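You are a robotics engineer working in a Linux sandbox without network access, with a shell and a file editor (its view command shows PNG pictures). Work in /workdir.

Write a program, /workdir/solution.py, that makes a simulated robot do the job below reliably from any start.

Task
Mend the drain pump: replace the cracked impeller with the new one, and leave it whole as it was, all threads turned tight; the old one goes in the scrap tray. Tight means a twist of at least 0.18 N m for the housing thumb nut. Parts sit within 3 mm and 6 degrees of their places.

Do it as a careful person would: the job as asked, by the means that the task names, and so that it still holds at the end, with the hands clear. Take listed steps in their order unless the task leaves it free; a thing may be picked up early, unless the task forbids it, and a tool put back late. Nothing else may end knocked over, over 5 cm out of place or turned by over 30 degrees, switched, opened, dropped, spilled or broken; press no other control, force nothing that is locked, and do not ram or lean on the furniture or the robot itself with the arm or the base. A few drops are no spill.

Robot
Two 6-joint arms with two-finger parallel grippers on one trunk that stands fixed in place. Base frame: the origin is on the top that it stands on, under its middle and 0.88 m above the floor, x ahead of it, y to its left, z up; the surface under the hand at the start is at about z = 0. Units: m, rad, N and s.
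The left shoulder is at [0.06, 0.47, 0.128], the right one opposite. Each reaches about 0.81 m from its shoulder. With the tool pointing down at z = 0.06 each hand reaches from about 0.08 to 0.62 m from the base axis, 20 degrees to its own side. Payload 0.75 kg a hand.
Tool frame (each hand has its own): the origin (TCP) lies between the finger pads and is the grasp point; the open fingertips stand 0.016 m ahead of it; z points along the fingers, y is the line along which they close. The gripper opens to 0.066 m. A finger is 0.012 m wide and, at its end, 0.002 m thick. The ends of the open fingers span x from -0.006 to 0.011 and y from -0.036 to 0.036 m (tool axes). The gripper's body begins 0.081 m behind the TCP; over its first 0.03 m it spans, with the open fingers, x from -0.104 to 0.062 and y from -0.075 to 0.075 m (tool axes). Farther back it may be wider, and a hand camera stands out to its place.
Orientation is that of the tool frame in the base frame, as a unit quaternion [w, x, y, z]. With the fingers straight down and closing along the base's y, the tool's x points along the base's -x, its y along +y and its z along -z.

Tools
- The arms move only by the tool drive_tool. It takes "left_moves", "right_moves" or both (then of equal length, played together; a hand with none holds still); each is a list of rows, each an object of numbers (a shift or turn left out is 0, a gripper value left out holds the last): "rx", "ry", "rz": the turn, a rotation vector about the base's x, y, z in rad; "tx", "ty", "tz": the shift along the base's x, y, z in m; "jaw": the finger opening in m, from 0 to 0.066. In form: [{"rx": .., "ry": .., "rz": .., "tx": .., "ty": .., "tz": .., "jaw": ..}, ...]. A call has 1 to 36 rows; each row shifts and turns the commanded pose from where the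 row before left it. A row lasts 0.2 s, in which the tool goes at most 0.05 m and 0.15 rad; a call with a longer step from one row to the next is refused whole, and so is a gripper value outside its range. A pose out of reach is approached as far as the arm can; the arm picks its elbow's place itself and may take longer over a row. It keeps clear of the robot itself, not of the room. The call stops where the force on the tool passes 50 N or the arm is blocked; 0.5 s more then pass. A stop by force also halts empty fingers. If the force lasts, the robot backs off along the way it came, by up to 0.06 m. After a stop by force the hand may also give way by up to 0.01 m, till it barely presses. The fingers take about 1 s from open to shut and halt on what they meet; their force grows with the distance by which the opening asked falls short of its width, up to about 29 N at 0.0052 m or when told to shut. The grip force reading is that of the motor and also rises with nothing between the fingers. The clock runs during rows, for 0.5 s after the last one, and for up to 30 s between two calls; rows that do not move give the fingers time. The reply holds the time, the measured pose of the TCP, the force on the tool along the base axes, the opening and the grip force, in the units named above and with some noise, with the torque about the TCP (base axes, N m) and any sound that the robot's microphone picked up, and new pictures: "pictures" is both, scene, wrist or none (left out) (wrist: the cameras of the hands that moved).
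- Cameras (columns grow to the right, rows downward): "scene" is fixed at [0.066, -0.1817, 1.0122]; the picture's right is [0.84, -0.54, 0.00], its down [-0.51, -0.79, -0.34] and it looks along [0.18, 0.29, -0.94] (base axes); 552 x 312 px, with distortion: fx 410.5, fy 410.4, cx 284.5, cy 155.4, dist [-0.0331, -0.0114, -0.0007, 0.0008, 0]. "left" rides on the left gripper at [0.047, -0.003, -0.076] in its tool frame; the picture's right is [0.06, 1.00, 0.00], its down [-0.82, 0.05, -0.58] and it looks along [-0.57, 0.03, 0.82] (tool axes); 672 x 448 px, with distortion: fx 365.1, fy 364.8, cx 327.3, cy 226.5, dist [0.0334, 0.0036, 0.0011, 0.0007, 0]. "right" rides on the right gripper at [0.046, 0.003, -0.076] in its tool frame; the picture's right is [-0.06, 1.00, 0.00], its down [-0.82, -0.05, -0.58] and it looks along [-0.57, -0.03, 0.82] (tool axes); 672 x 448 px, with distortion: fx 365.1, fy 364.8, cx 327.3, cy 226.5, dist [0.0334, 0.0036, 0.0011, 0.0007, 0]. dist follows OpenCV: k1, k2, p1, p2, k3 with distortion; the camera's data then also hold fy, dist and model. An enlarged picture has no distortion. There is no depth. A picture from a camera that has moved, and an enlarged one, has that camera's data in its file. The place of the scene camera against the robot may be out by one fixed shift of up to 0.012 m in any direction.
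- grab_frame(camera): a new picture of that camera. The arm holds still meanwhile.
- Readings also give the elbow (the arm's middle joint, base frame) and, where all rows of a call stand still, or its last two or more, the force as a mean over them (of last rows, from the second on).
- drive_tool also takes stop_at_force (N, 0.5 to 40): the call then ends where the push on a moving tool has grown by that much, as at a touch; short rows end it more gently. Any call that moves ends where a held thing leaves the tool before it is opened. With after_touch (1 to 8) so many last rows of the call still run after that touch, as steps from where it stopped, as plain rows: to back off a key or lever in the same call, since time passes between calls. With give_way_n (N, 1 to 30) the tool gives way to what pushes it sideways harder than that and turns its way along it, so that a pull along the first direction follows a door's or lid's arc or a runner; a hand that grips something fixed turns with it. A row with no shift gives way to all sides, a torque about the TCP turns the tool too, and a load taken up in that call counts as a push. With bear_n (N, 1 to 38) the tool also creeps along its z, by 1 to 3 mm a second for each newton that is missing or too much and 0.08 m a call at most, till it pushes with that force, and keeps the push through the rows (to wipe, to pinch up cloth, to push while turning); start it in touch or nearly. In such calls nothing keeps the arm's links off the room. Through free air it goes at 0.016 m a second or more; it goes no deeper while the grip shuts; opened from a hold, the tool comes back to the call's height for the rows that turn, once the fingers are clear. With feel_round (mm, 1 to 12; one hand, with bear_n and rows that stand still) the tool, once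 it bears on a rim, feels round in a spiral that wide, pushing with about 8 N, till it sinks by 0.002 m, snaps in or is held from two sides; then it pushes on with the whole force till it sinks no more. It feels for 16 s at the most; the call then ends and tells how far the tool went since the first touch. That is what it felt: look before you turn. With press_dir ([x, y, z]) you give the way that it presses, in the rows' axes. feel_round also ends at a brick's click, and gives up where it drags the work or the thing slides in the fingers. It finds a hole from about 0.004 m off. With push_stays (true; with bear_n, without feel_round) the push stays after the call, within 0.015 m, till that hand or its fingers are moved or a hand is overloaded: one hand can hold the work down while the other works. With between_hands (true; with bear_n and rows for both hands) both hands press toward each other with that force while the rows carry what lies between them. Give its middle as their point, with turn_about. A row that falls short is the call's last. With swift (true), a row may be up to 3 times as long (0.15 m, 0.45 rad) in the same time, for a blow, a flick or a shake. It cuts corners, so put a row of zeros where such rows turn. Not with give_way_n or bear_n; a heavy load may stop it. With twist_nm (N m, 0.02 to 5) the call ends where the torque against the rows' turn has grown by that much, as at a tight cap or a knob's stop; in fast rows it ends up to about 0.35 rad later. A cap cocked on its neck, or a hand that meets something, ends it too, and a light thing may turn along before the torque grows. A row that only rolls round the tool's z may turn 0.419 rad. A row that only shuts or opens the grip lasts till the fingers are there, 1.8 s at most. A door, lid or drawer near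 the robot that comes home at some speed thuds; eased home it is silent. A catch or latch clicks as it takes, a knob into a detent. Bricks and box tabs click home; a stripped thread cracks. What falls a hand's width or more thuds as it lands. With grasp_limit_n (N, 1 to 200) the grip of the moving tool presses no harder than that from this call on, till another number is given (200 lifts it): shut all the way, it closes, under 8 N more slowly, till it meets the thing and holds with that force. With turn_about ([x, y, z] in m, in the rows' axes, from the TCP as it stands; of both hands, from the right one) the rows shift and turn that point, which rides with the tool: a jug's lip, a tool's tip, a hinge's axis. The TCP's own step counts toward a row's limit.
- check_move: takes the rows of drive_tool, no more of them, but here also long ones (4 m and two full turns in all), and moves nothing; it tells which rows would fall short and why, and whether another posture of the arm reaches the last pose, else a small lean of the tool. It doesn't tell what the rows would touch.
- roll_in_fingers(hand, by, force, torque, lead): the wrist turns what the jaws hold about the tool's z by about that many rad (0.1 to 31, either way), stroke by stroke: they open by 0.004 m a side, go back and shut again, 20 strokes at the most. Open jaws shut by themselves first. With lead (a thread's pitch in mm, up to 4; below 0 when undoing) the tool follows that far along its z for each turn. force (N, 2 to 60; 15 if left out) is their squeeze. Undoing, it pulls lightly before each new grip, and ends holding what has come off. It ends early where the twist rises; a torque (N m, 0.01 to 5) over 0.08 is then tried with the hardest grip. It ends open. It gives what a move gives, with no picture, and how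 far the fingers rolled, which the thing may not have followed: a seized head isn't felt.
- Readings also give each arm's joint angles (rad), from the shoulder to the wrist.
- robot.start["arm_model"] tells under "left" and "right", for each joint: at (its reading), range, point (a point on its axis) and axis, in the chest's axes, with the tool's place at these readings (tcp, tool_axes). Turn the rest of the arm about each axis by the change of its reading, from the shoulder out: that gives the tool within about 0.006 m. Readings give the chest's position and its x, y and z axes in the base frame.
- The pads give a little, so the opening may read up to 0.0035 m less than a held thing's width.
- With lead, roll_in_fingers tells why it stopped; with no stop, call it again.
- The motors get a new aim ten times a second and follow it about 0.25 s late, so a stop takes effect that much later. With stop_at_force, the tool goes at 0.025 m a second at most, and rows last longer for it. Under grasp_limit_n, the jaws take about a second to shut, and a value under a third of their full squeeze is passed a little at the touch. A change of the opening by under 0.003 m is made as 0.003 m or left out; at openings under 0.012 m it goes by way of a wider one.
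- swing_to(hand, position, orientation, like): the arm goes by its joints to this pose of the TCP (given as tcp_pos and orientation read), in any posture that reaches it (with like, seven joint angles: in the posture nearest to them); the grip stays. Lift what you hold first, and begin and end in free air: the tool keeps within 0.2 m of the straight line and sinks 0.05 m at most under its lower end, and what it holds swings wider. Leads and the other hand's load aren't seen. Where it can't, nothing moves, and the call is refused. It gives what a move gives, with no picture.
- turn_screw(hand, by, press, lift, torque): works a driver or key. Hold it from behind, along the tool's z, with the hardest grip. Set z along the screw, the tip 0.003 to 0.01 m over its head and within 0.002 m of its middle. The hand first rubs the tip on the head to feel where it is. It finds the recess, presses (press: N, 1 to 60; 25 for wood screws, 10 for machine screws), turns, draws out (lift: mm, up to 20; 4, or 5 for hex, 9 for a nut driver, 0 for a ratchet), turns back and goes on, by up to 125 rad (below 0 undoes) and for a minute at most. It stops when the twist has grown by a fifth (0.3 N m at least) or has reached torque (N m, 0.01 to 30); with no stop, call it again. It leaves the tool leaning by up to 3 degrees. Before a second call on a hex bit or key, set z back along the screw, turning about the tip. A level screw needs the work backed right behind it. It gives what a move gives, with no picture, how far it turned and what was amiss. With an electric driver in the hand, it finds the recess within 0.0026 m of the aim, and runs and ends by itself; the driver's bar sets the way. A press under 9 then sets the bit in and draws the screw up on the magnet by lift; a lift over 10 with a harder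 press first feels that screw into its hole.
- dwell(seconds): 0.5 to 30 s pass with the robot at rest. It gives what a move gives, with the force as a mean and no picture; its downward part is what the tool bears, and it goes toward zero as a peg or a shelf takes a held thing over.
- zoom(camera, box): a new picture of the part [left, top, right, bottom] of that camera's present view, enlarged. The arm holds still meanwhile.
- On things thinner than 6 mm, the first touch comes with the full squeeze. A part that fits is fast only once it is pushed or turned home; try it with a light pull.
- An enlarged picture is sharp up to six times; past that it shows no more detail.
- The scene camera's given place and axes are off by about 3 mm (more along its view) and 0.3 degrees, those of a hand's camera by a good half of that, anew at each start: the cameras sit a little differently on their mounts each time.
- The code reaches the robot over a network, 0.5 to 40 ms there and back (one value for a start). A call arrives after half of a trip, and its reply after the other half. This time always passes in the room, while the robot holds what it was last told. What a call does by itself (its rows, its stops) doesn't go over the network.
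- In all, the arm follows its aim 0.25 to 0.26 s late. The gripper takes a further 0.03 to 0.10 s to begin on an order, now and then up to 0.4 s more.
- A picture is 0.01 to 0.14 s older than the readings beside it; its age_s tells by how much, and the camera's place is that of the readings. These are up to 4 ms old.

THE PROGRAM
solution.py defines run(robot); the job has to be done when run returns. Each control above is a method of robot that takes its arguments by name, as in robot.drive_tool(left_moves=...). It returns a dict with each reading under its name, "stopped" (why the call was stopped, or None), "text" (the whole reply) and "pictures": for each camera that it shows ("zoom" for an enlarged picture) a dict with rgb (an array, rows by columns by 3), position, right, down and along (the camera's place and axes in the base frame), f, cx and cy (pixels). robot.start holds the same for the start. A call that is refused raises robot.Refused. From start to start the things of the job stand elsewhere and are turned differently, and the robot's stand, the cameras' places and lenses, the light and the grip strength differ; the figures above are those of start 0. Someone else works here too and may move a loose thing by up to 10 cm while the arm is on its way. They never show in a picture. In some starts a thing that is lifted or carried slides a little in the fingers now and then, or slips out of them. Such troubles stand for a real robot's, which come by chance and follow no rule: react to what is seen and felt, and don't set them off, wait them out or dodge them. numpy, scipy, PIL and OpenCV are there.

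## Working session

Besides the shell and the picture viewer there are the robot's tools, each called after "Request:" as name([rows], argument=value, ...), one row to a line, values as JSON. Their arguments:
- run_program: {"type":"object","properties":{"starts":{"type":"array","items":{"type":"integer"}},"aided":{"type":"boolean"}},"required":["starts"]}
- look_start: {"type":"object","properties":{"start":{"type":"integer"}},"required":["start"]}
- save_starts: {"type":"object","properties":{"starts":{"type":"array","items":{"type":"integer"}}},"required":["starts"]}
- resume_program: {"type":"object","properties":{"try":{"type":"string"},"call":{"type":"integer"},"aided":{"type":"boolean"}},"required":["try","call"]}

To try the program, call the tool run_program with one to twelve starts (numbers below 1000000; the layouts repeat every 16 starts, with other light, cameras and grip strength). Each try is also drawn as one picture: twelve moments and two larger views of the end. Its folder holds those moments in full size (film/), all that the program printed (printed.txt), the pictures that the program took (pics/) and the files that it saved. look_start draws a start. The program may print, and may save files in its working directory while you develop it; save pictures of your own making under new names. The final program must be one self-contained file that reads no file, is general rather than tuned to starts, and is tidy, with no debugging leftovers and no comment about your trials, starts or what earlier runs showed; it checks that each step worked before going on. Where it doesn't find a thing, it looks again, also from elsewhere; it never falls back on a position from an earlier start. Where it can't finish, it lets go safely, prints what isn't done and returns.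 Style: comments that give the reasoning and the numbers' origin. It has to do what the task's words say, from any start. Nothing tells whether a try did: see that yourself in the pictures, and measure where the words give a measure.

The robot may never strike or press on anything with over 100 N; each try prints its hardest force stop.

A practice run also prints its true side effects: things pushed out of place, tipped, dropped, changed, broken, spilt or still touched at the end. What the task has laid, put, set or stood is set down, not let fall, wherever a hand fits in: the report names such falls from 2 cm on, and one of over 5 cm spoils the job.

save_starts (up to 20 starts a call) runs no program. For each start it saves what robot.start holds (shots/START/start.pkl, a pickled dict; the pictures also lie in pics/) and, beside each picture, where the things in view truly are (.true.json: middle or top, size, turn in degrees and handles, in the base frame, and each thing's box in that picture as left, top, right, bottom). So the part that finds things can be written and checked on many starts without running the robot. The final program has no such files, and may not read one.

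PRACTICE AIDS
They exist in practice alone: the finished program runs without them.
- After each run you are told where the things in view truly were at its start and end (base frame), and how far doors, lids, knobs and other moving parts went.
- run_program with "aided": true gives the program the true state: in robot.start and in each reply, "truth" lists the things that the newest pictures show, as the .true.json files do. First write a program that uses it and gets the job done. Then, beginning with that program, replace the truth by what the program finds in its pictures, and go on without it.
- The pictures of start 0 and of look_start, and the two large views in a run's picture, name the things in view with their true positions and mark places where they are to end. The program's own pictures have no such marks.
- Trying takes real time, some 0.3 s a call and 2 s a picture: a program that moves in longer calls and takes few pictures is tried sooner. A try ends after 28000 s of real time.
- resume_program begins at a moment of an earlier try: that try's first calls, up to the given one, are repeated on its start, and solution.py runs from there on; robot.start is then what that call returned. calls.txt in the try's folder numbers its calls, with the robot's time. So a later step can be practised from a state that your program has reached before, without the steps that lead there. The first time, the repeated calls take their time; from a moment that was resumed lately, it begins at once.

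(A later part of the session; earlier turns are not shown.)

```bash
cd /workdir; cat src/d_arm.py src/e_bench.py
```

```text
# ----------------------------------------------------------------------------------------- arms

JOINTS = [0, 1, 3, 4, 5, 6]  # of the seven joint readings, the third is not used
# Shoulder and elbow stick, then slip by 1 to 4 mm at the hand; the wrist joints hardly do. So the
# last millimetres are made by the wrist alone, with the shoulder's lift if the height is off.
WRIST, WRIST_AND_LIFT = [3, 4, 5], [1, 3, 4, 5]
# How far (rad) the command leads each joint while it creeps forward (first row) and backward, with
# the hand 0.37 m from the shoulder, and the change per metre of reach. Each move corrects these.
LEAD = np.array([[4, 3, 0, 1, -6, 6], [-4, -18, -19, -1, -7, -4]]) / 1000
LEAD_PER_REACH = np.array([[0, -25, 0, 0, 0, 0], [0, -95, -25, 0, 0, 0]]) / 1000
ROW_KEYS = ("tx", "ty", "tz", "rx", "ry", "rz")
WIDE_OPEN = 0.066


class Arm:
    """One arm with its gripper and camera. Its moves aim at true poses, not at read ones."""

    def __init__(self, robot, name):
        self.robot, self.name, self.side = robot, name, 1 if name == "left" else -1
        model = robot.start["arm_model"][name]
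        self.axes = unit(np.array(model["axis"], float)[JOINTS])
        self.pivots, self.zero, self.limits = (
            np.array(model[key], float)[JOINTS] for key in ("point", "at", "range"))
        self.tool = pose(Rotation.from_matrix(np.array(model["tool_axes"]).T).as_matrix(), model["tcp"])
        chest = robot.start["chest position"]
        self.pivots, self.tool = self.pivots + chest, shift(*chest) @ self.tool
        self.error = np.zeros(6)  # from the read pose to the true one; see correction
        self.error_at_pump = self.error  # the last error measured on the closed pump
        self.held, self.hold = None, np.eye(4)  # the part in the fingers; its pose in the tool frame
        self.rest = None  # a pose of the hand in which that part can be set down
        self.lead, self.sounds, self.still = LEAD.copy(), "", True
        self.read(robot.start)
        self.command = self.q + self.leads(self.q).mean(0)  # the joint angles the motors aim at
        self.lens = View(robot.start["pictures"][name])
        self.mount = find_mount(self.lens, inv(self.reading) @ self.lens.T, self.opening)

    # Kinematics

    def forward(self, q):
        """The tool's pose and its Jacobian at these joint angles."""
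        T, axes, pivots = np.eye(4), [], []
        for axis, pivot, angle in zip(self.axes, self.pivots, q - self.zero):
            axes.append(T[:3, :3] @ axis)
            pivots.append(apply(T, pivot))
            T = T @ shift(*pivot) @ turn(*axis * angle) @ shift(*-pivot)
        T = T @ self.tool
        return T, np.c_[np.cross(axes, T[:3, 3] - np.array(pivots)), axes].T

    def solve(self, target, q):
        """The joint angles for a read pose, in the posture of q."""
        for _ in range(40):
            T, J = self.forward(q)
            step = np.linalg.solve(J, between(T, target))
            q = q + step * min(1, 0.3 / (abs(step[:5]).max() + 1e-12))
            if abs(step).max() < 1e-5:
                break
        return np.r_[q[:5], (q[5] + np.pi) % (2 * np.pi) - np.pi]

    def stretch(self, target):
        """The distance from the shoulder to the wrist, which is 0.2 m behind the TCP."""
        return norm(apply(self.as_read(target), -0.2 * UP) - self.pivots[1])

    def reaches(self, target):
        """Whether the arm works well there: elbow and wrist bent, and no joint at a stop."""
        if self.stretch(target) > 0.590:  # straight, it spans 0.606 m
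            return False
        goal = self.as_read(target)
        q = self.solve(goal, self.q)
        return (norm(between(self.forward(q)[0], goal)) < MM and q[4] > 0.25
                and (q > self.limits[:, 0] + 0.05).all() and (q < self.limits[:, 1] - 0.05).all())

    def drawn_in(self, target):
        """The pose, moved toward the shoulder at its height as far as is needed to reach it."""
        inward = unit(self.pivots[1, :2] - target[:2, 3])
        for _ in range(200):
            if self.stretch(target) > 0.597:
                target = shift(*inward * MM) @ target
        return target

    # True and read poses

    def correction(self, T):
        """The reading's error near T. Its rotation arises in the arm, so it swings round with it."""
        swing = turn(z=heading(T[:3, 3] - self.pivots[1]))
        return np.r_[self.error[:3], apply(swing, self.error[3:])]

    def as_read(self, target):
        return moved(target, -self.correction(target))

    @property
    def pose(self):
        return moved(self.reading, self.correction(self.reading))

    def is_at(self, true_pose):
        step = between(self.reading, true_pose)
        swing = turn(z=-heading(true_pose[:3, 3] - self.pivots[1]))
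        self.error = np.r_[step[:3], apply(swing, step[3:])]

    def off(self, target):
        """What is left of the way to a pose of the hand, measured at the underside of what it holds."""
        return between(self.pose @ self.hold, target @ self.hold)

    # Motion

    def read(self, reply):
        w, x, y, z = reply[self.name + "_orientation"]
        self.reading = pose(Rotation.from_quat([x, y, z, w]).as_matrix(), reply[self.name + "_tcp_pos"])
        # The pose is read more finely than the joints are.
        self.q = self.solve(self.reading, np.array(reply[self.name + "_joint angles"])[JOINTS])
        self.opening = reply[self.name + "_gripper_width"]
        self.push, self.twist = reply[self.name + "_ft_force"][2], reply[self.name + "_wrist_torque"][2]
        self.sounds += " ".join(line for line in reply["text"].splitlines() if line.startswith("heard"))

    def leads(self, q):
        reach = norm(self.forward(q)[0][:2, 3] - self.pivots[1, :2])
        return self.lead + LEAD_PER_REACH * (reach - 0.37)

    def rows_to(self, command, pace=0.03, spin=0.13, ease=False):
        """Rows that take the motors' aim to these joint angles, the TCP along a straight line."""
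        start, first, last = self.command, self.forward(self.command)[0], self.forward(command)[0]
        line = last[:3, 3] - first[:3, 3]
        way = [self.forward(q)[0] for q in np.linspace(start, command, 5)]
        angle = 4 * max(norm(between(A, B)[3:]) for A, B in zip(way, way[1:]))
        count = int(max(norm(line) / pace, angle / spin)) + 1
        shares = np.cumsum([1] * (count - 1) + ([0.6, 0.3, 0.1] if ease else [1])) / count
        rows, T = [], first
        for share in shares:
            rotation = self.forward(start + share * (command - start))[0][:3, :3]
            # The robot rounds rows to four places; do the same, so as not to lose track of its aim.
            step = between(T, pose(rotation, first[:3, 3] + share * line)).round(4)
            rows.append(dict(zip(ROW_KEYS, step.tolist())))
            T = moved(T, step)
        self.command = self.solve(T, command)
        return rows

    def drive(self, rows):
        self.still = False
        for first in range(0, len(rows), 36):
            reply = self.robot.drive_tool(**{self.name + "_moves": rows[first:first + 36]})
            self.read(reply)
            if reply["stopped"]:
                self.command = self.q + self.leads(self.q).mean(0)
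                self.settle()  # fingers that have lost their hold shut meanwhile
                raise Setback(f"a stop ({reply['stopped']})")
            self.check_hold()

    def settle(self):
        """Wait until hand and fingers stand still: a joint can creep on by 2 mm after a move."""
        for _ in range(8):
            if not self.still:
                before = np.r_[self.reading[:3, 3], self.opening / 2]
                self.read(self.robot.dwell(seconds=0.5))
                self.still = abs(np.r_[self.reading[:3, 3], self.opening / 2] - before).max() < 0.35 * MM
        self.check_hold()

    def check_hold(self):
        part = self.held
        if part and self.opening < part.width - 8 * MM:
            part.lost = True
            self.forget_held()
            raise Setback(f"the {part.name} slipped out")

    def go(self, target, joints=None, pace=0.03, jaw=None, touching=False):
        """Move to a true pose in one go, leading each joint by what its friction takes.

        With joints, only these move, and the tilt that comes of it is let be.
        """
        goal = self.as_read(self.drawn_in(target))
        before, J = self.q, self.forward(self.q)[1]
        if joints is None:
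            way = between(self.reading, goal)
            q = np.clip(self.solve(goal, before), *self.limits.T * 0.99)
            first, last = (np.linalg.solve(j, way) for j in (J, self.forward(q)[1]))
            first[5] = last[5] = q[5] - before[5]  # the roll may take the long way round
        else:
            way = between(self.reading @ self.hold, goal @ self.hold)
            J[:3] += np.cross(J[3:].T, self.reading[:3, :3] @ self.hold[:3, 3]).T
            kept = [0, 1, 5] if joints == WRIST else [0, 1, 2, 5]
            first = last = np.zeros(6)
            last[joints] = np.linalg.solve(J[np.ix_(kept, joints)], way[kept])
            q = before + last

        def led(angles, motion):
            forward, backward = self.leads(angles)
            return angles + (forward + backward + (forward - backward) * np.clip(motion / 0.002, -1, 1)) / 2

        rows = self.rows_to(led(before, first))
        rows += self.rows_to(led(q, last), pace, ease=abs(q - before).max() > 0.02)
        if jaw and not self.held:
            rows[0]["jaw"] = jaw
        self.drive(rows)
        if not touching:
            self.settle()
            gain = np.where(abs(self.q - before) < 0.002, 0.7, 0.4)  # more for a joint that stuck
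            share = np.where([last > 0, last < 0], 1, 0.2) * (abs(last) > 0.003)
            share[:, 3:5] = 1  # these two have next to no play, so both directions are as one
            self.lead += gain * share * np.clip(q - self.q, -0.01, 0.01)

    def steer(self, aim, tolerance, tries=8):
        """Move until the hand is within tolerance of the pose that aim() gives after each move."""
        target = aim()
        for _ in range(tries):
            off = abs(self.off(target))
            sideways, level = norm(off[:2]), norm(off[3:5]) < 1.5 * DEG
            at_height = off[2] < max(tolerance, 1.5 * MM)
            if sideways < tolerance and at_height and level and off[5] < 15 * tolerance:
                return
            if sideways > 4 * MM or off[2] > 5 * MM or not level:
                self.go(target)
            else:
                self.go(target, WRIST if at_height else WRIST_AND_LIFT)
            target = aim()
        if norm(self.off(target)[:3]) > 4 * MM + tolerance:
            raise Setback("the hand does not get to its place")

    def lower(self, target, joints=None):
        """Sink toward a pose in short steps. Tells whether something stopped the hand above it.

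        Friction alone can hold up a short step, or read as a push; a touch does both.
        """
        step = 3 * MM
        for _ in range(40):
            left = -self.off(target)[2]
            if left < MM:
                return False
            self.go(shift(z=left - step) @ target, joints, pace=3 * MM, touching=True)
            stuck = left + self.off(target)[2] < 0.2 * step
            if stuck and step > 3 * MM and (self.push > 7 or step > 10 * MM):
                return True
            step = step + 2 * MM if stuck else 3 * MM
        return True

    def pull(self, limit):
        """Raise the hand by 25 mm, off any pin. Give up where it trails its aim by limit (1 mm is 1 N)."""
        start = self.pose
        for rise in np.arange(6 * MM, 25 * MM + limit, 6 * MM):
            self.go(shift(z=rise) @ start, pace=4 * MM, touching=True)
            risen = self.pose[2, 3] - start[2, 3]
            if risen > 22 * MM:
                return True
            if rise - risen > limit:
                break
        self.go(start, touching=True)
        return False

    def slack(self):
        """Rows that take the strain off the joints, so that the hand neither creeps nor lunges."""
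        return self.rows_to(self.q + self.leads(self.q).mean(0))

    def roll_to(self, angle):
        """Rows that roll the last joint to this angle; a pure roll may go at 0.419 rad a row."""
        angle = np.clip(angle, *self.limits[5] * 0.995)
        return self.rows_to(np.r_[self.command[:5], angle], spin=0.4)

    def mean_twist(self):
        """The torque about the vertical, from four readings: one alone has 0.03 N m of noise."""
        readings = [self.twist]
        for _ in range(3):
            self.read(self.robot.dwell(seconds=0.5))
            readings.append(self.twist)
        return np.mean(readings)

    # Gripper and camera

    def grip(self, part):
        self.drive(self.slack() + [{"jaw": 0.0}, {}])
        if abs(self.opening - part.width) > 3.5 * MM:
            self.drive([{"jaw": part.width + 12 * MM}])
            raise Setback(f"the fingers did not close on the {part.name}")
        self.held, self.hold = part, inv(self.pose) @ part.pose

    def release(self):
        self.drive(self.slack())
        if self.held:
            self.forget_held()
        self.drive([{"jaw": min(self.opening + 12 * MM, WIDE_OPEN)}, {}])

    def forget_held(self):
        self.held.pose = self.pose @ self.hold
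        self.held, self.hold = None, np.eye(4)

    def look(self, at=None, width=None):
        """A picture from the hand, without the fingers; enlarged to this width round a point, if given."""
        self.settle()
        if at is None:
            view = View(self.robot.grab_frame(camera=self.name)["pictures"][self.name])
        else:
            lens = self.lens
            lens.T = self.pose @ self.mount
            half = lens.size / 2 * np.clip(max(width, 0.075) * lens.scale(at) / lens.size[0], 1 / 6, 0.9)
            middle = np.clip(lens.pixels(at), half, lens.size - 1 - half)
            corners = np.r_[middle - half, middle + half].round().astype(int).tolist()
            view = View(self.robot.zoom(camera=self.name, box=corners)["pictures"]["zoom"])
        view.T = self.pose @ self.mount
        for hull in FINGER_HULLS:
            for corners in on_fingers(hull, self.opening):
                view.cover(apply(self.pose, corners))
        return view


# ---------------------------------------------------------------------------------------- bench

TIPS = np.array([3, 0, 16.3]) * MM  # the middle of the fingers' ends in the tool frame
CELL = 5 * MM
CELLS = np.stack(np.mgrid[0.10:0.55:CELL, -0.44:0.52:CELL], -1)  # the bench within the arms' reach


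def hand_at(point, yaw=0.0, lean=0.0):
    """The hand's pose with the fingertips at a point and the camera looking toward yaw."""
    return shift(*point) @ turn(z=yaw) @ turn(y=lean) @ DOWN @ shift(*-TIPS)


def wrapped(angle, period=2 * np.pi):
    return (angle + period / 2) % period - period / 2


class Thing:
    """A thing of the job, which looks the same after each turn by period.

    Its model fits nearly as well after the motion likeness, if there is one. faces tells the ways in
    which it can lie, by what then points up: degrees from its z axis, and round that from its x axis.
    """

    period, likeness, faces = 360 * DEG, None, [(0, 0)]

    def __init__(self, name, model, **traits):
        self.name, self.model = name, model
        self.corners = np.vstack([prism.hull for prism in model])
        self.radius = norm(self.corners[:, :2], axis=1).max()
        self.pose = None  # where it was last seen
        self.fitted = self.lost = False  # whether it is on the pump; whether it has left its pose
        vars(self).update(traits)

    @property
    def toppled(self):
        return self.pose is not None and tilt(self.pose) > 50 * DEG

    def middle(self, T):
        return apply(T, (self.corners.min(0) + self.corners.max(0)) / 2)

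    def turns(self, grain, period):
        """Turns through one period, in steps that move its rim by about grain."""
        count = int(np.ceil(period * self.radius / grain))
        return [turn(z=wrapped(period * k / count, period)) for k in range(count)]

    def grounded(self, T):
        """The pose, shifted so that the thing touches the plane z = 0 with its middle over the origin."""
        return shift(*-self.middle(T)[:2], -apply(T, self.corners)[:, 2].min()) @ T

    def attitudes(self, faces, grain):
        """All the ways in which it can lie at the origin on these faces."""
        return [spin @ self.grounded(turn(y=-down * DEG) @ turn(z=-around * DEG)) for down, around in faces
                for spin in self.turns(grain, 2 * np.pi if down % 180 else self.period)]


class Part(Thing):
    """A part of the pump, with a seat in the pump's frame. Its faces are those of its convex hull.

    Standing, it is gripped with the fingertips so high over its underside (tips), and at the pump the
    hand looks toward facing. Toppled, it is gripped across its axis at the height waist. widths are
    the openings read in these two grips.
    """

    facing = None

    @property
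    def width(self):
        return self.widths[int(self.toppled)]


class Nut(Part):
    period, likeness, faces = 20 * DEG, shift(z=18 * MM) @ turn(x=np.pi), [(0, 0), (90, 0), (180, 0)]
    tips, waist, widths = 6 * MM, 9 * MM, (24 * MM, 24 * MM)


class Impeller(Part):
    period, faces = 60 * DEG, [(0, 0), (92, 30), (138, 0), (180, 0)]
    seat, tips, waist, widths = shift(z=7 * MM), 16 * MM, 4 * MM, (12 * MM, 40.5 * MM)


class Housing(Part):
    likeness = turn(z=np.pi)
    faces = [(0, 0), (90, 158), (90, 202), (120, 135), (120, 180), (120, 225), (121, 310), (127, 76), (180, 0)]
    seat, tips, waist, widths = np.eye(4), 42 * MM, 53 * MM, (31 * MM, 31 * MM)
    facing = 18 * DEG  # so that both ears and, past them, two opposite corners of the plate are in view


class Bench:
    """The two arms, and what they have seen of the things on the bench."""

    def __init__(self, robot):
        self.arms = self.left, self.right = Arm(robot, "left"), Arm(robot, "right")
        self.busy = self.right  # the arm that is over the bench
        # The fingers pass between a nut and the housing only while they close along the pump's x;
        # from the outer side, the camera has the whole pump in view.
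        self.nuts = [Nut(f"{name} thumb nut", NUT, fitted=True, seat=shift(0, side * STUD_Y, 7 * MM),
                         facing=-side * 90 * DEG) for name, side in (("left", 1), ("right", -1))]
        self.housing = Housing("housing", HOUSING, fitted=True)
        self.old, self.new = Impeller("cracked impeller", IMPELLER, fitted=True), Impeller("new impeller", IMPELLER)
        self.parts = [*self.nuts, self.housing, self.old, self.new]
        self.pump = Thing("pump", self.pump_model(), likeness=turn(z=np.pi))
        self.tray = Thing("scrap tray", TRAY, period=180 * DEG)
        self.board = 0.008  # the height of the work board, to 0.01 m until the pump is found
        self.bare = np.zeros(CELLS.shape[:2], bool)

    def pump_model(self):
        """The pump as it stands. Nuts and impellers turn, so they only hide what is behind them."""
        model = MOTOR + HOUSING * self.housing.fitted
        return model + [cylinder(part.radius / MM + 0.5, 0, 21, "").placed(part.seat)
                        for part in self.parts if part.fitted and part is not self.housing]

    def on_pump(self, part, T):
        """Whether a part at this pose is on its pin, high or low."""
        local = inv(self.pump.pose @ part.seat) @ T
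        return norm(local[:2, 3]) < 5 * MM and abs(local[2, 3]) < 20 * MM

    def pump_hand(self, arm, part, T, lean=0.0):
        facing = -arm.side * 90 * DEG if part.facing is None else part.facing
        return hand_at(T[:3, 3] + part.tips * UP, heading(self.pump.pose[:, 0]) + facing, lean)

    # Moving about

    def rise(self, arm):
        """Go straight up to where the hand and its load clear the pump, which is 0.144 m high."""
        missing = self.board + 0.19 - arm.pose[2, 3]
        if missing > 0.07:  # far out, the arm has to draw in as it rises; not so near the bench
            arm.go(shift(z=0.05) @ arm.pose)
            missing = self.board + 0.19 - arm.pose[2, 3]
        if missing > 5 * MM:
            arm.go(shift(z=missing) @ arm.pose)

    def withdraw(self, arm):
        self.rise(arm)
        arm.go(hand_at((0.27, 0.38 * arm.side, 0.22)))

    def travel(self, arm, target, jaw=None):
        """Go to a pose over the top of all things, once the other arm has made way."""
        if self.busy is not arm:
            self.withdraw(self.busy)
            self.busy = arm
        way = between(arm.pose, target)
        if norm(way[:2]) > 15 * MM or norm(way[3:]) > 25 * DEG:
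            self.rise(arm)
            if target[2, 3] < self.board + 0.18:
                arm.go(shift(z=self.board + 0.19 - target[2, 3]) @ target, jaw=jaw)
        arm.go(target, jaw=jaw)

    # Looking

    def sight_pump(self, arm):
        """Learn the hand's true pose from how it sees the pump.

        From close by, the open pump shows too little to tell the hand's tilt well, so that starts from
        what the closed one told. Past a held housing, only the plate's corners show.
        """
        springs, span = ANY_POSE, 25 * MM
        if arm.held is self.housing:
            springs, span = SAME_PLANE, 10 * MM
        elif not self.housing.fitted:
            springs, arm.error[3:5] = NEAR_TILT, arm.error_at_pump[3:5]
        view, model = arm.look(), self.pump_model()
        for prism in arm.held.model if arm.held else []:
            view.cover(apply(arm.pose @ arm.hold, prism.hull))
        guesses = [self.pump.pose @ turn(z=yaw * DEG) for yaw in range(-6, 7, 2)]
        guesses = [T for _, T in search(view, model, guesses, span, MM)[:2]]
        score, T = fit(view, model, [self.pump.pose] + guesses, springs)
        if score < GOOD_FIT:
            self.pump.lost = True
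            raise Setback("the pump is not clearly seen")
        arm.is_at(self.pump.pose @ inv(T) @ arm.pose)
        if self.housing.fitted:
            arm.error_at_pump = arm.error

    def recognise(self, arm, part, guesses, span, either_way=False):
        """Look closely for a part within span of the guessed poses, and note its pose if it is there."""
        view = arm.look(part.middle(guesses[0]), 3 * (part.radius + span))
        grain = part.radius / 25
        guesses = [T @ spin for T in guesses for spin in part.turns(3 * grain, part.period)
                   if abs(heading(spin[:, 0])) < 31 * DEG]
        guesses = [T for _, T in search(view, part.model, guesses, span, grain)[:6]]
        score, T = fit(view, part.model, guesses) if guesses else (0, None)
        if score < GOOD_FIT or abs((T - guesses[0])[2, 3]) > 0.04:  # or a likeness of another size
            return False

        def in_view(T):
            return view.usable(view.pixels(outline(part.model, T, view.T[:3, 3])[0]))

        if in_view(T).mean() < 0.35:  # a sliver of outline fits almost anywhere
            return False
        if either_way and part.likeness is not None:  # count the points on edges against those off them
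            _, T = max((score, T), fit(view, part.model, [T @ part.likeness]),
                       key=lambda entry: (2 * entry[0] - 1) * in_view(entry[1]).sum())
        part.pose, part.lost = T, False
        return True

    def look_round(self, near):
        """Yield an arm and its view from each of the places that overlook the bench, nearest first."""
        places = [(0.12, 0.06), (0.13, 0.20), (0.18, 0.33), (0.13, -0.12), (0.16, -0.27),
                  (0.29, 0.08), (0.29, 0.20), (0.30, 0.33), (0.28, -0.08), (0.28, -0.24)]
        # The clear part of a view, between the fingers, lies about 0.1 m ahead of the hand.
        for x, y in sorted(places, key=lambda place: norm(near[:2] - place - (0.1, 0))):
            arm = self.left if y > 0 else self.right
            self.travel(arm, hand_at((x, y, 0.26)), WIDE_OPEN)
            view = arm.look()
            seen, plain = view.plain(view.pixels(np.insert(CELLS, 2, self.board, axis=2)))
            self.bare[seen] = plain[seen]
            yield arm, view

    def candidates(self, view, part, faces):
        """For the four places in a view that look most like a part, the likeliest poses of it there."""
        grain, even = max(part.radius / 20, MM), part is not self.pump
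        # Over 8 cm, the outline changes little.
        anchors = [shift(x, y, self.board) for x, y in CELLS[8::16, 8::16].reshape(-1, 2)]
        if part.lost and part in self.parts:  # it may have fallen on the motor's plate
            anchors += [self.pump.pose @ shift(y=y) for y in (-0.03, 0.03)]
        anchors = [T for T in anchors if (abs(view.pixels(T[:3, 3]) / view.size - 0.5) < 0.65).all()]
        guesses = [T @ attitude for attitude in part.attitudes(faces, 5 * grain) for T in anchors]
        found = search(view, part.model, guesses, 45 * MM, grain, even)[:20 + 20 * len(faces)]
        guesses = [moved(T, np.r_[np.zeros(5), k * grain / part.radius]) for _, T in found for k in (-1.7, 0, 1.7)]
        places = []
        for _, T in search(view, part.model, guesses, 10 * MM, grain / 2, even):
            near = [poses for poses in places if norm((T - poses[0])[:2, 3]) < 1.3 * part.radius]
            if not near and T[0, 3] < CELLS[-1, 0, 0]:
                places.append([T])
            elif near and all(norm(between(T, U)[3:]) > 10 * DEG for U in near[0]):
                near[0].append(T)
        return [poses[:2 + 4 * len(faces)] for poses in places[:4]]

    def confirm(self, arm, part):
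        """Whether what was just seen is neither a like thing that is known, nor a picture on the leaflet.

        A picture stands nearer or farther than its size suggests, so it shifts as the hand moves.
        """
        x, y, _ = place = part.pose[:3, 3]
        part.lost = True
        alike = [self.pump] if part is self.tray else [
            twin for twin in self.parts if twin.model is part.model and twin is not part]
        if any(norm((other.pose[:3, 3] - place)[:2]) < 1.3 * part.radius for other in alike):
            return False
        self.travel(arm, hand_at((min(x - 0.04, 0.44), y, self.board + 0.18)))
        return self.recognise(arm, part, [part.pose], 20 * MM, either_way=True)

    def find(self, part, near):
        """Search the bench for a thing, twice if need be. Returns the arm that then has it in view."""
        # A small part may hang over the board's edge, tilted by up to 30 degrees.
        tilts = [turn(0.45 * np.cos(a), 0.45 * np.sin(a)) for a in np.arange(8) * np.pi / 4 if part.radius < 0.03]
        for any_face in (part.lost, True):
            for arm, view in self.look_round(np.asarray(near)):
                for faces in (part.faces[:1], part.faces[1:] * any_face):
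                    for poses in self.candidates(view, part, faces):
                        guesses = poses + [poses[0] @ R for R in tilts]
                        if self.recognise(arm, part, guesses, 15 * MM) and self.confirm(arm, part):
                            return arm
        raise GiveUp(f"the {part.name} is nowhere to be seen")

    def find_again(self, part):
        """Find a thing that has been moved or dropped. A part may have stayed on its pin."""
        before, arm, part.lost = part.pose, self.busy, True
        if part is self.pump:
            part.model = self.pump_model()
            self.find(part, before[:3, 3])
            # The bare motor looks the same end for end, so take the lesser of the two turns.
            yaw = wrapped(heading(part.pose[:, 0]) - heading(before[:, 0]), np.pi)
            part.pose = moved(before, np.r_[(part.pose - before)[:2, 3], 0, 0, 0, yaw])
            for other in self.parts:
                if other.fitted and other.pose is not None:
                    other.pose = part.pose @ inv(before) @ other.pose
            return
        seat = self.pump.pose @ part.seat
        if norm((before - seat)[:2, 3]) < 0.03:
            self.travel(arm, shift(z=0.05) @ self.pump_hand(arm, part, seat), WIDE_OPEN)
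            self.recognise(arm, part, [shift(z=z * MM) @ seat for z in (0, 8, 16)], 15 * MM)
        part.fitted = not part.lost and self.on_pump(part, part.pose)
        if part.lost:
            self.find(part, before[:3, 3])

    def find_pump(self):
        """Place the pump in the base frame, from two sightings 0.17 m apart.

        The hand's read position is good to a few millimetres, its read orientation is not. So the
        pump's heading is taken from the line between the two positions.
        """
        self.find(self.pump, near=(0.2, 0.05))
        self.pump.pose = upright(self.pump.pose)
        seen, read = [], []
        for point, yaw in (((-0.09, -0.03, 0.12), 20 * DEG), ((0, 0.11, 0.12), -90 * DEG)):
            self.travel(self.left, self.pump.pose @ hand_at(point, yaw))
            self.sight_pump(self.left)
            hand = inv(self.pump.pose) @ self.left.pose
            seen.append(hand[:3, 3])
            read.append(self.left.reading[:3, 3])
        yaw = heading(read[1] - read[0]) - heading(seen[1] - seen[0])
        self.pump.pose = shift(*np.mean(read, 0)) @ turn(z=yaw) @ shift(*-np.mean(seen, 0))
        self.left.is_at(self.pump.pose @ hand)
        self.board = self.pump.pose[2, 3] - BOARD_DROP
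        self.travel(self.right, self.pump.pose @ hand_at((-0.02, -0.12, 0.12), 80 * DEG))
        self.sight_pump(self.right)
        for part in self.parts:
            if part.fitted:
                part.pose = self.pump.pose @ part.seat
```

```bash
cd /workdir; cat src/f_job.py
```

```text
# ------------------------------------------------------------------------------------------ job

# Points all over the lower side of a hand, in the tool frame: half open fingers; camera, body and wrist.
HAND = np.vstack([
    *(np.linspace(finger[0], finger[3:], 8).reshape(-1, 3) for hull in FINGER_HULLS
      for finger in on_fingers(hull, 0.04)),
    *on_fingers(FINGER_HULLS[1], 0.04),
    *(np.mgrid[x0:x1:20, -y:y + 1:25, z:z + 1].reshape(3, -1).T * MM
      for x0, x1, y, z in ((30, 71, 25, -66), (-100, 61, 75, -81), (-40, 41, 25, -140), (-40, 41, 25, -200)))])
# With its fingertips on the bench, a hand would touch it at a lean of 42 degrees, or of 59 toward its camera.
LEAN_OUT, LEAN_IN = 35 * DEG, -52 * DEG
# A nut is turned up to TIGHT (N m). Slippery pads may not get that far; ENOUGH is the 0.18 asked
# for, with a margin of more than twice the error of its measurement.
TIGHT, ENOUGH = 0.28, 0.235
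FIRM, LIGHT = 15 * MM, 22.2 * MM  # openings that squeeze a nut with about 27 N and 12 N
FREE = 4.5 * MM  # a nut that stands higher over its seat is off its thread, which ends at 5.9 mm
NEAR = 2 * MM  # from here down a nut is turned by feel, as the gap seen can be out by 1 mm
# Where to try a part on its pin: twice as seen, then in rings as wide apart as its play allows.
SEEK = [(radius * MM * np.cos(angle), radius * MM * np.sin(angle))
        for radius, count in ((0, 2), (1.1, 6), (2.2, 10)) for angle in np.arange(count) * 2 * np.pi / count]


class Repair(Bench):
    """The steps of the job. Each checks its result, and raises Setback if it has to be done again."""

    # Choosing how to hold a part

    def effort(self, arm, part, hand):
        """How awkward a pose of the hand is: far out or in, turned far, or close to other things."""
        room = min(min(prism.heights(apply(inv(thing.pose) @ hand, HAND)).max(1).min()
                       for prism in (MOTOR if thing is self.pump else thing.model) if prism.solid)
                   for thing in (self.pump, self.tray, *self.parts) if thing is not part and not thing.fitted
                   or thing is self.housing is not part)
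        outward = heading(hand[:3, 3] - arm.pivots[1])
        body = apply(hand, HAND[HAND[:, 2] < -0.06])
        low = (body[body[:, 2] < self.board + 0.06, :2] - CELLS[0, 0]) / CELL
        cluttered = ~self.bare[tuple(np.clip(low, 0, np.subtract(self.bare.shape, 1)).astype(int).T)]
        return (10 * max(abs(arm.stretch(hand) - 0.36) - 0.12, 0) + 100 * max(0.02 - room, 0)
                + 0.2 * abs(wrapped(heading(-hand[:, 0]) - outward)) + 0.1 * cluttered.sum())

    def plan(self, part, goals):
        """The best arm to take a part to one of these poses and the hand's pose at either end, or None."""
        def best_hand(arm, lean, places):
            hands = []
            for T in places:
                if self.on_pump(part, T):
                    hand = self.pump_hand(arm, part, T, lean)
                    hands.append((10 * max(arm.stretch(hand) - 0.48, 0), hand))
                else:
                    spread = 180 if part.period < np.pi else 0
                    for yaw in range(-spread, spread + 1, 20):
                        hand = T @ hand_at((0, 0, part.tips), (part.facing or 0) + yaw * DEG, lean)
                        hands.append((self.effort(arm, part, hand), hand))
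            return next((entry for entry in sorted(hands, key=lambda entry: entry[0])
                         if arm.reaches(entry[1]) and arm.reaches(shift(z=0.04) @ entry[1])),
                        (np.inf, None))

        plans = []
        dislike = 30 if part is self.housing else 2  # a leaning hand hardly sees past the housing
        for arm, lean in itertools.product(self.arms, np.array([0, -15, 15, -30, 30]) * DEG):
            (cost, grasp), (more, hand) = (best_hand(arm, lean, p) for p in ([part.pose], goals))
            plans.append((cost + more + dislike * abs(lean), arm, grasp, hand))
        cost, *plan = min(plans, key=lambda entry: entry[0])
        return plan if cost < np.inf else None

    def plan_turn(self, part, spots):
        """Like plan, for a toppled part: the hand takes it leaning one way, and sets it down leaning the other."""
        waist = apply(part.pose, part.waist * UP)
        floor = apply(part.pose, part.corners)[:, 2].min()
        yaws = heading(part.pose[:, 2]) + np.arange(12 if tilt(part.pose) > 165 * DEG else 1) * 30 * DEG
        grasps = []
        for arm, yaw, lean in itertools.product(self.arms, yaws, LEAN_OUT - np.arange(5) * 15 * DEG):
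            grasp = hand_at(waist, yaw, lean) @ shift(z=5 * MM)
            grasp = shift(z=max(floor + 5.5 * MM - apply(grasp, TIPS)[2], 0)) @ grasp  # their corners are lower
            if arm.reaches(grasp):
                grasps.append((self.effort(arm, part, grasp) - 2 * lean, arm, grasp))
        for _, arm, grasp in sorted(grasps, key=lambda entry: entry[0]):
            hold = inv(grasp) @ part.pose
            hands = [T @ turn(z=yaw * DEG) @ part.grounded(hand_at(0 * UP, 0, LEAN_IN) @ hold) @ inv(hold)
                     for T in spots for yaw in range(0, 360, 20)]
            hands = [hand for hand in hands if arm.reaches(shift(z=-0.02) @ hand)]
            if hands:
                return arm, grasp, min(hands, key=lambda hand: self.effort(arm, part, hand))

    def nearer_arm(self, part):
        """The arm that works better at a part's seat. For a nut, the one on its side is favoured."""
        return min(self.arms, key=lambda arm: arm.stretch(self.pump_hand(arm, part, self.pump.pose @ part.seat))
                   - 0.06 * arm.side * np.sign(part.seat[1, 3]))

    def free_spots(self, part, near):
        """Poses near a point at which a part can be put down, with bare, even bench all round it."""
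        rotation = self.pump.pose[:3, :3]
        corners = 20 + (part.corners @ rotation.T / CELL).round().astype(np.int32)[:, [1, 0]]
        footprint = cv2.fillConvexPoly(np.zeros((41, 41), np.uint8), cv2.convexHull(corners), 1)
        # 0.1 m inside the border, a part is still within sight and reach after it has been moved.
        distance = np.pad(norm(CELLS - near, axis=2)[20:-20, 20:-20], 20, constant_values=np.inf)
        for count, _ in enumerate(self.look_round(near)):
            room = cv2.distanceTransform(np.pad(self.bare, 1).astype(np.uint8), cv2.DIST_L2, 5)[1:-1, 1:-1] * CELL
            for thing in (self.pump, self.tray, *self.parts):
                room = np.minimum(room, norm(CELLS - thing.pose[:2, 3], axis=2) - thing.radius - 0.02)
            spare = cv2.erode(room, footprint)
            good = (spare > 5 * MM) & (distance < 0.15 + 0.02 * count)
            spots = []
            for spot in CELLS[good][np.argsort((0.3 * distance - np.minimum(spare, 0.04))[good])]:
                if len(spots) < 3 and all(norm(spot - other) > 0.05 for other in spots):
                    spots.append(spot)
            if count > 0 and spots:
                return [pose(rotation, (*spot, self.board)) for spot in spots]
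        raise GiveUp(f"there is no room to put the {part.name} aside")

    # Handling

    def track(self, arm, part):
        """Measure where a loose part is now."""
        if not any(self.recognise(arm, part, [part.pose], span) for span in (8 * MM, 40 * MM)):
            part.lost = True
            raise Setback(f"the {part.name} is not where it was")

    def approach(self, arm, part, grasp):
        """Bring the open fingers round a part, steering by sight."""
        lever = grasp[:3, 3] - apply(part.pose, part.tips * UP)

        def aim(back):
            if part.fitted:
                self.sight_pump(arm)
            else:
                self.track(arm, part)
            return pose(grasp[:3, :3], apply(part.pose, part.tips * UP) + lever) @ shift(z=-back)

        self.travel(arm, grasp @ shift(z=-0.04), part.width + 18 * MM)
        arm.steer(lambda: aim(0.025), 3 * MM)
        arm.steer(lambda: aim(0), MM)

    def sight_held(self, arm):
        """Measure how the part sits in the fingers; it may slide in them at any time."""
        part = arm.held
        if not any(self.recognise(arm, part, [arm.pose @ arm.hold], span) for span in (4 * MM, 15 * MM)):
            raise Setback(f"the {part.name} is not clearly seen in the fingers")
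        arm.hold = inv(arm.pose) @ part.pose

    def pick_up(self, part, plan):
        """Lift a part as planned. Returns the arm, and the hand's pose at the end of the way."""
        if not plan:
            raise GiveUp(f"no hand can carry the {part.name} from where it is")
        arm, grasp, hand = plan
        self.approach(arm, part, grasp)
        arm.grip(part)
        arm.rest = arm.pose
        if not arm.pull(30 * MM if part.model is IMPELLER else 10 * MM):  # an impeller takes up to 20 N
            raise Setback(f"the {part.name} does not come off")
        if part is self.old and part.fitted:  # the motor stands loose, so see that it has stayed
            error = arm.error
            self.sight_pump(arm)
            if arm.off(arm.rest)[2] > -12 * MM:
                arm.error = error
                raise Setback(f"the motor rises with the {part.name}")
        if part.fitted:
            part.fitted, arm.rest = False, hand
        return arm, hand

    def fetch(self, part, goal):
        """Pick up a part for its goal. If it has strayed to the far side, bring it between the arms first."""
        self.stand_up(part)
        plan = self.plan(part, [goal])
        if not plan and not part.fitted:
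            self.put_aside(part, np.array([0.33, 0.0]))
            plan = self.plan(part, [goal])
        return self.pick_up(part, plan)

    def put_aside(self, part, near):
        self.stand_up(part)
        arm, arm.rest = self.pick_up(part, self.plan(part, self.free_spots(part, near)))
        self.set_down(arm)
        self.track(arm, part)

    def stand_up(self, part):
        """Right a toppled part, by up to 87 degrees at a time. It tips over the rest of the way by itself."""
        for _ in range(4):
            if part.toppled:
                beside = self.pump.pose[:2, 3] + (0.1, 0.24 * np.sign(part.pose[1, 3]))
                arm, arm.rest = self.pick_up(part, self.plan_turn(part, self.free_spots(part, beside)))
                self.set_down(arm)
                self.find_again(part)
        if part.toppled:
            raise Setback(f"the {part.name} does not stand up")

    def set_down(self, arm):
        """Set the held part down by touch: it may meet the tray's floor, the board or the table."""
        if norm(arm.off(arm.rest)[:3]) > 20 * MM:
            self.travel(arm, shift(z=20 * MM) @ arm.rest)
        if not arm.lower(shift(z=-30 * MM) @ arm.rest):
            raise Setback(f"the {arm.held.name} meets no ground")
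        arm.release()
        arm.go(arm.pose @ shift(z=-0.05))

    def let_go(self):
        """Empty the hand safely after a step has gone wrong."""
        if self.busy.held:
            self.set_down(self.busy)
        else:
            self.busy.release()

    # Turning the nuts

    def reach_nut(self, nut):
        """Bring the fingers of the nearer hand round a nut on its stud."""
        arm = self.nearer_arm(nut)
        self.approach(arm, nut, self.pump_hand(arm, nut, nut.pose))
        return arm

    def gap(self, arm, nut):
        """Centre the hand on a nut's stud, and measure how high the nut stands over its seat."""
        def aim():  # at this height, the fingertips have hold of the knurl all along the thread
            self.sight_pump(arm)
            return self.pump.pose @ hand_at((0, nut.seat[1, 3], 15.5 * MM), nut.facing) @ shift(x=MM)

        arm.steer(aim, 1.3 * MM)
        self.track(arm, nut)
        seat = self.pump.pose @ nut.seat
        nut.pose = upright(pose(nut.pose[:3, :3], (*seat[:2, 3], nut.pose[2, 3])))
        return nut.pose[2, 3] - seat[2, 3]

    def spin(self, arm, nut, way):
        """Run a nut up its thread to the end (way 1) or down to near its seat (-1). Returns its gap.

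        The fingers can swing 21 degrees each way without touching the housing, so eight strokes
        make about 0.9 turns, or mm. Two such rounds without headway mark the end. Going down, the
        grip is light, so that it slips on a nut that jams.
        """
        gaps = [self.gap(arm, nut)]
        swing = 21 * DEG * way * np.sign(arm.axes[5, 2])
        while len(gaps) < 3 or np.ptp(gaps[-3:]) > 0.6 * MM:
            if way < 0 and gaps[-1] < NEAR or len(gaps) > 16:
                break
            rows, middle = arm.slack(), arm.command[5]
            for _ in range(8):
                rows += arm.roll_to(middle - swing) + [{"jaw": FIRM if way > 0 else LIGHT}]
                rows += arm.roll_to(middle + swing) + [{}, {"jaw": nut.width + 8 * MM}]
            arm.drive(rows + arm.roll_to(middle))
            gaps.append(self.gap(arm, nut))
        return gaps[-1]

    def torque_stroke(self, arm, nut):
        """One firm stroke in steps, up to TIGHT at most. Returns the highest torque that the nut took.

        On its seat a nut takes 0.014 N m more with each degree, so the steps then get short. The
        torque read is the motor's, so what a step takes with open fingers is subtracted.
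        """
        way, middle = -np.sign(arm.axes[5, 2]) * DEG, arm.command[5]
        angle, torques = -18, [0.0, 0.0]
        arm.drive(arm.roll_to(middle - 21 * way) + [{}] + arm.roll_to(middle + angle * way) + [{}])
        idle = abs(arm.mean_twist())
        arm.drive([{"jaw": FIRM}])
        while angle < 21 and np.mean(torques[-2:]) < TIGHT:
            angle = min(angle + (10 if angle > -18 and torques[-1] < 0.09 else 2), 21)
            arm.drive(arm.roll_to(middle + angle * way))
            torques.append(arm.twist - idle)  # read at once: it fades as the pads creep
        arm.drive([{"jaw": nut.width + 8 * MM}] + arm.roll_to(middle))
        return np.convolve(torques, [0.5, 0.5]).max()

    # The steps

    def survey(self, _):
        """See that all is at hand before anything is taken apart."""
        self.find_pump()
        self.find(self.tray, apply(self.pump.pose, (0, -0.2, 0)))
        self.find(self.new, apply(self.pump.pose, (0.05, 0.15, 0)))

    def take_off(self, part):
        """Take a nut or the housing off the pump, and put it aside."""
        if part.fitted and part in self.nuts and self.spin(self.reach_nut(part), part, 1) < FREE:
            raise Setback(f"the {part.name} does not come loose")
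        # The nuts go beside the pump, which leaves the larger room farther out for the housing.
        ahead = 0.15 if part is self.housing else 0.0
        self.put_aside(part, self.pump.pose[:2, 3] + (ahead, 0.26 * self.nearer_arm(part).side))

    def scrap(self, part):
        """Lay a part in the middle of the tray."""
        tray = self.tray
        self.find(tray, tray.pose[:3, 3])
        place = upright(tray.pose) @ shift(z=4 * MM)
        arm, hand = self.fetch(part, place)
        self.travel(arm, hand @ shift(x=0.03, z=-0.1))  # from here, the tray's whole rim is in view
        if not self.recognise(arm, tray, [tray.pose], 0.02):
            self.find(tray, tray.pose[:3, 3])
        arm.rest = shift(*(tray.pose - place)[:2, 3]) @ hand
        self.set_down(arm)
        if not self.in_tray(arm, part):
            part.lost = True
            raise Setback(f"the {part.name} is not in the tray")

    def in_tray(self, arm, part):
        return self.recognise(arm, part, [upright(self.tray.pose) @ shift(z=4 * MM)], 25 * MM)

    def keep_scrapped(self, part):
        """Make sure at the end that a scrapped part is still in the tray."""
        if not self.in_tray(self.find(self.tray, self.tray.pose[:3, 3]), part):
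            self.find_again(part)
            self.scrap(part)

    def put_on(self, part):
        """Lower a part over its pin, or pins, until it is home or, if a nut, at its thread."""
        part.fitted = False  # even if it has fallen on its pin, it is fitted anew
        seat, is_nut = self.pump.pose @ part.seat, part in self.nuts
        pin = (SHAFT_TOP if part is self.new else STUD_TOP) - part.seat[2, 3]
        arm, hand = self.fetch(part, seat)
        if part is self.housing:
            arm.error = arm.error_at_pump
        self.sight_held(arm)
        yaw = heading((inv(seat) @ hand @ arm.hold)[:, 0])
        seat = seat @ turn(z=yaw - wrapped(yaw, part.period))

        def over(height, x=0.0, y=0.0):
            return shift(x, y, height) @ seat @ inv(arm.hold)

        def aim(*place):
            self.sight_pump(arm)
            return over(*place)

        def height():
            self.sight_held(arm)
            return -arm.off(aim(0))[2]

        self.travel(arm, over(pin + 25 * MM))
        arm.steer(lambda: aim(pin + 15 * MM), 3 * MM)
        self.sight_held(arm)
        arm.sounds = ""
        for x, y in SEEK:
            arm.steer(lambda: aim(pin + 4 * MM, x, y), (0.8 if is_nut else 0.4) * MM)
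            arm.lower(over(pin - 6 * MM, x, y), WRIST_AND_LIFT)
            gap = height()
            if gap < pin - (1.4 if is_nut else 3.5) * MM:  # a nut sinks by 3.3 mm only
                break
            arm.go(over(pin + 5 * MM), touching=True)
        else:
            raise Setback(f"the {part.name} does not go on")
        if not is_nut:
            arm.lower(over(-4 * MM))
            if part is self.new and height() < 4.5 * MM:  # its last 2 mm take up to 28 N
                for depth in np.arange(8, 44, 4) * MM:
                    if "snap" not in arm.sounds and arm.push < 38:
                        arm.go(over(-depth), touching=True)
            arm.drive(arm.slack())
            gap = height()
            if gap > (1.3 if part is self.new and "snap" not in arm.sounds else 4.5) * MM:
                raise Setback(f"the {part.name} stands {gap / MM:.1f} mm over its seat")
        arm.release()
        part.fitted, part.pose = True, shift(z=gap) @ seat
        arm.go(arm.pose @ shift(z=-0.03))

    def fasten(self, nut):
        """Put a nut on its stud, run it down and turn it tight."""
        if not nut.fitted:
            self.put_on(nut)
        arm = self.reach_nut(nut)
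        gap = self.spin(arm, nut, -1)
        if gap > FREE:  # it has not caught the thread, and has to be set on anew
            self.take_off(nut)
        if gap > NEAR:
            raise Setback(f"the {nut.name} does not run down its thread")
        torques = [0.0]
        while min(torques[-2:]) < ENOUGH:  # the second stroke confirms the first, with a new grip
            if len(torques) > 40:  # four turns
                raise Setback(f"the {nut.name} does not get tight")
            if len(torques) % 7 == 0:
                self.gap(arm, nut)
            torques.append(self.torque_stroke(arm, nut))
        print(f"The {nut.name} is down to {self.gap(arm, nut) / MM:.1f} mm and took {torques[-1]:.2f} N m.")

    def attempt(self, step, part):
        """Do a step. After a setback, empty the hand, find what has gone astray, and start it over."""
        trouble = None
        for _ in range(10):
            try:
                if trouble:
                    self.let_go()
                for thing in (self.pump, part):
                    if thing.lost:
                        self.find_again(thing)
                return step(part)
            except Setback as setback:
                trouble = str(setback)
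                print(f"Setback: {trouble}.")
        raise GiveUp(trouble)

    def steps(self):
        """The job, as a list of what to do to which part, and how to say so."""
        return [(self.survey, self.pump, "look over"),
                *((self.take_off, part, "take off") for part in (*self.nuts, self.housing)),
                (self.scrap, self.old, "scrap"),
                *((self.put_on, part, "put on") for part in (self.new, self.housing)),
                *((self.fasten, nut, "fasten") for nut in self.nuts),
                (self.keep_scrapped, self.old, "check the tray for")]


def run(robot):
    job = Repair(robot)
    to_do = job.steps()
    try:
        while to_do:
            job.attempt(*to_do[0][:2])
            to_do.pop(0)
        print("The pump is mended.")
    except (GiveUp, robot.Refused) as why:
        print(f"Given up: {why}. Not done:", "; ".join(f"{verb} the {part.name}" for _, part, verb in to_do))
    for _ in range(3):
        try:
            job.let_go()
            return job.withdraw(job.busy)
        except (Setback, robot.Refused) as why:
            print(f"The hand is not yet clear: {why}.")
```

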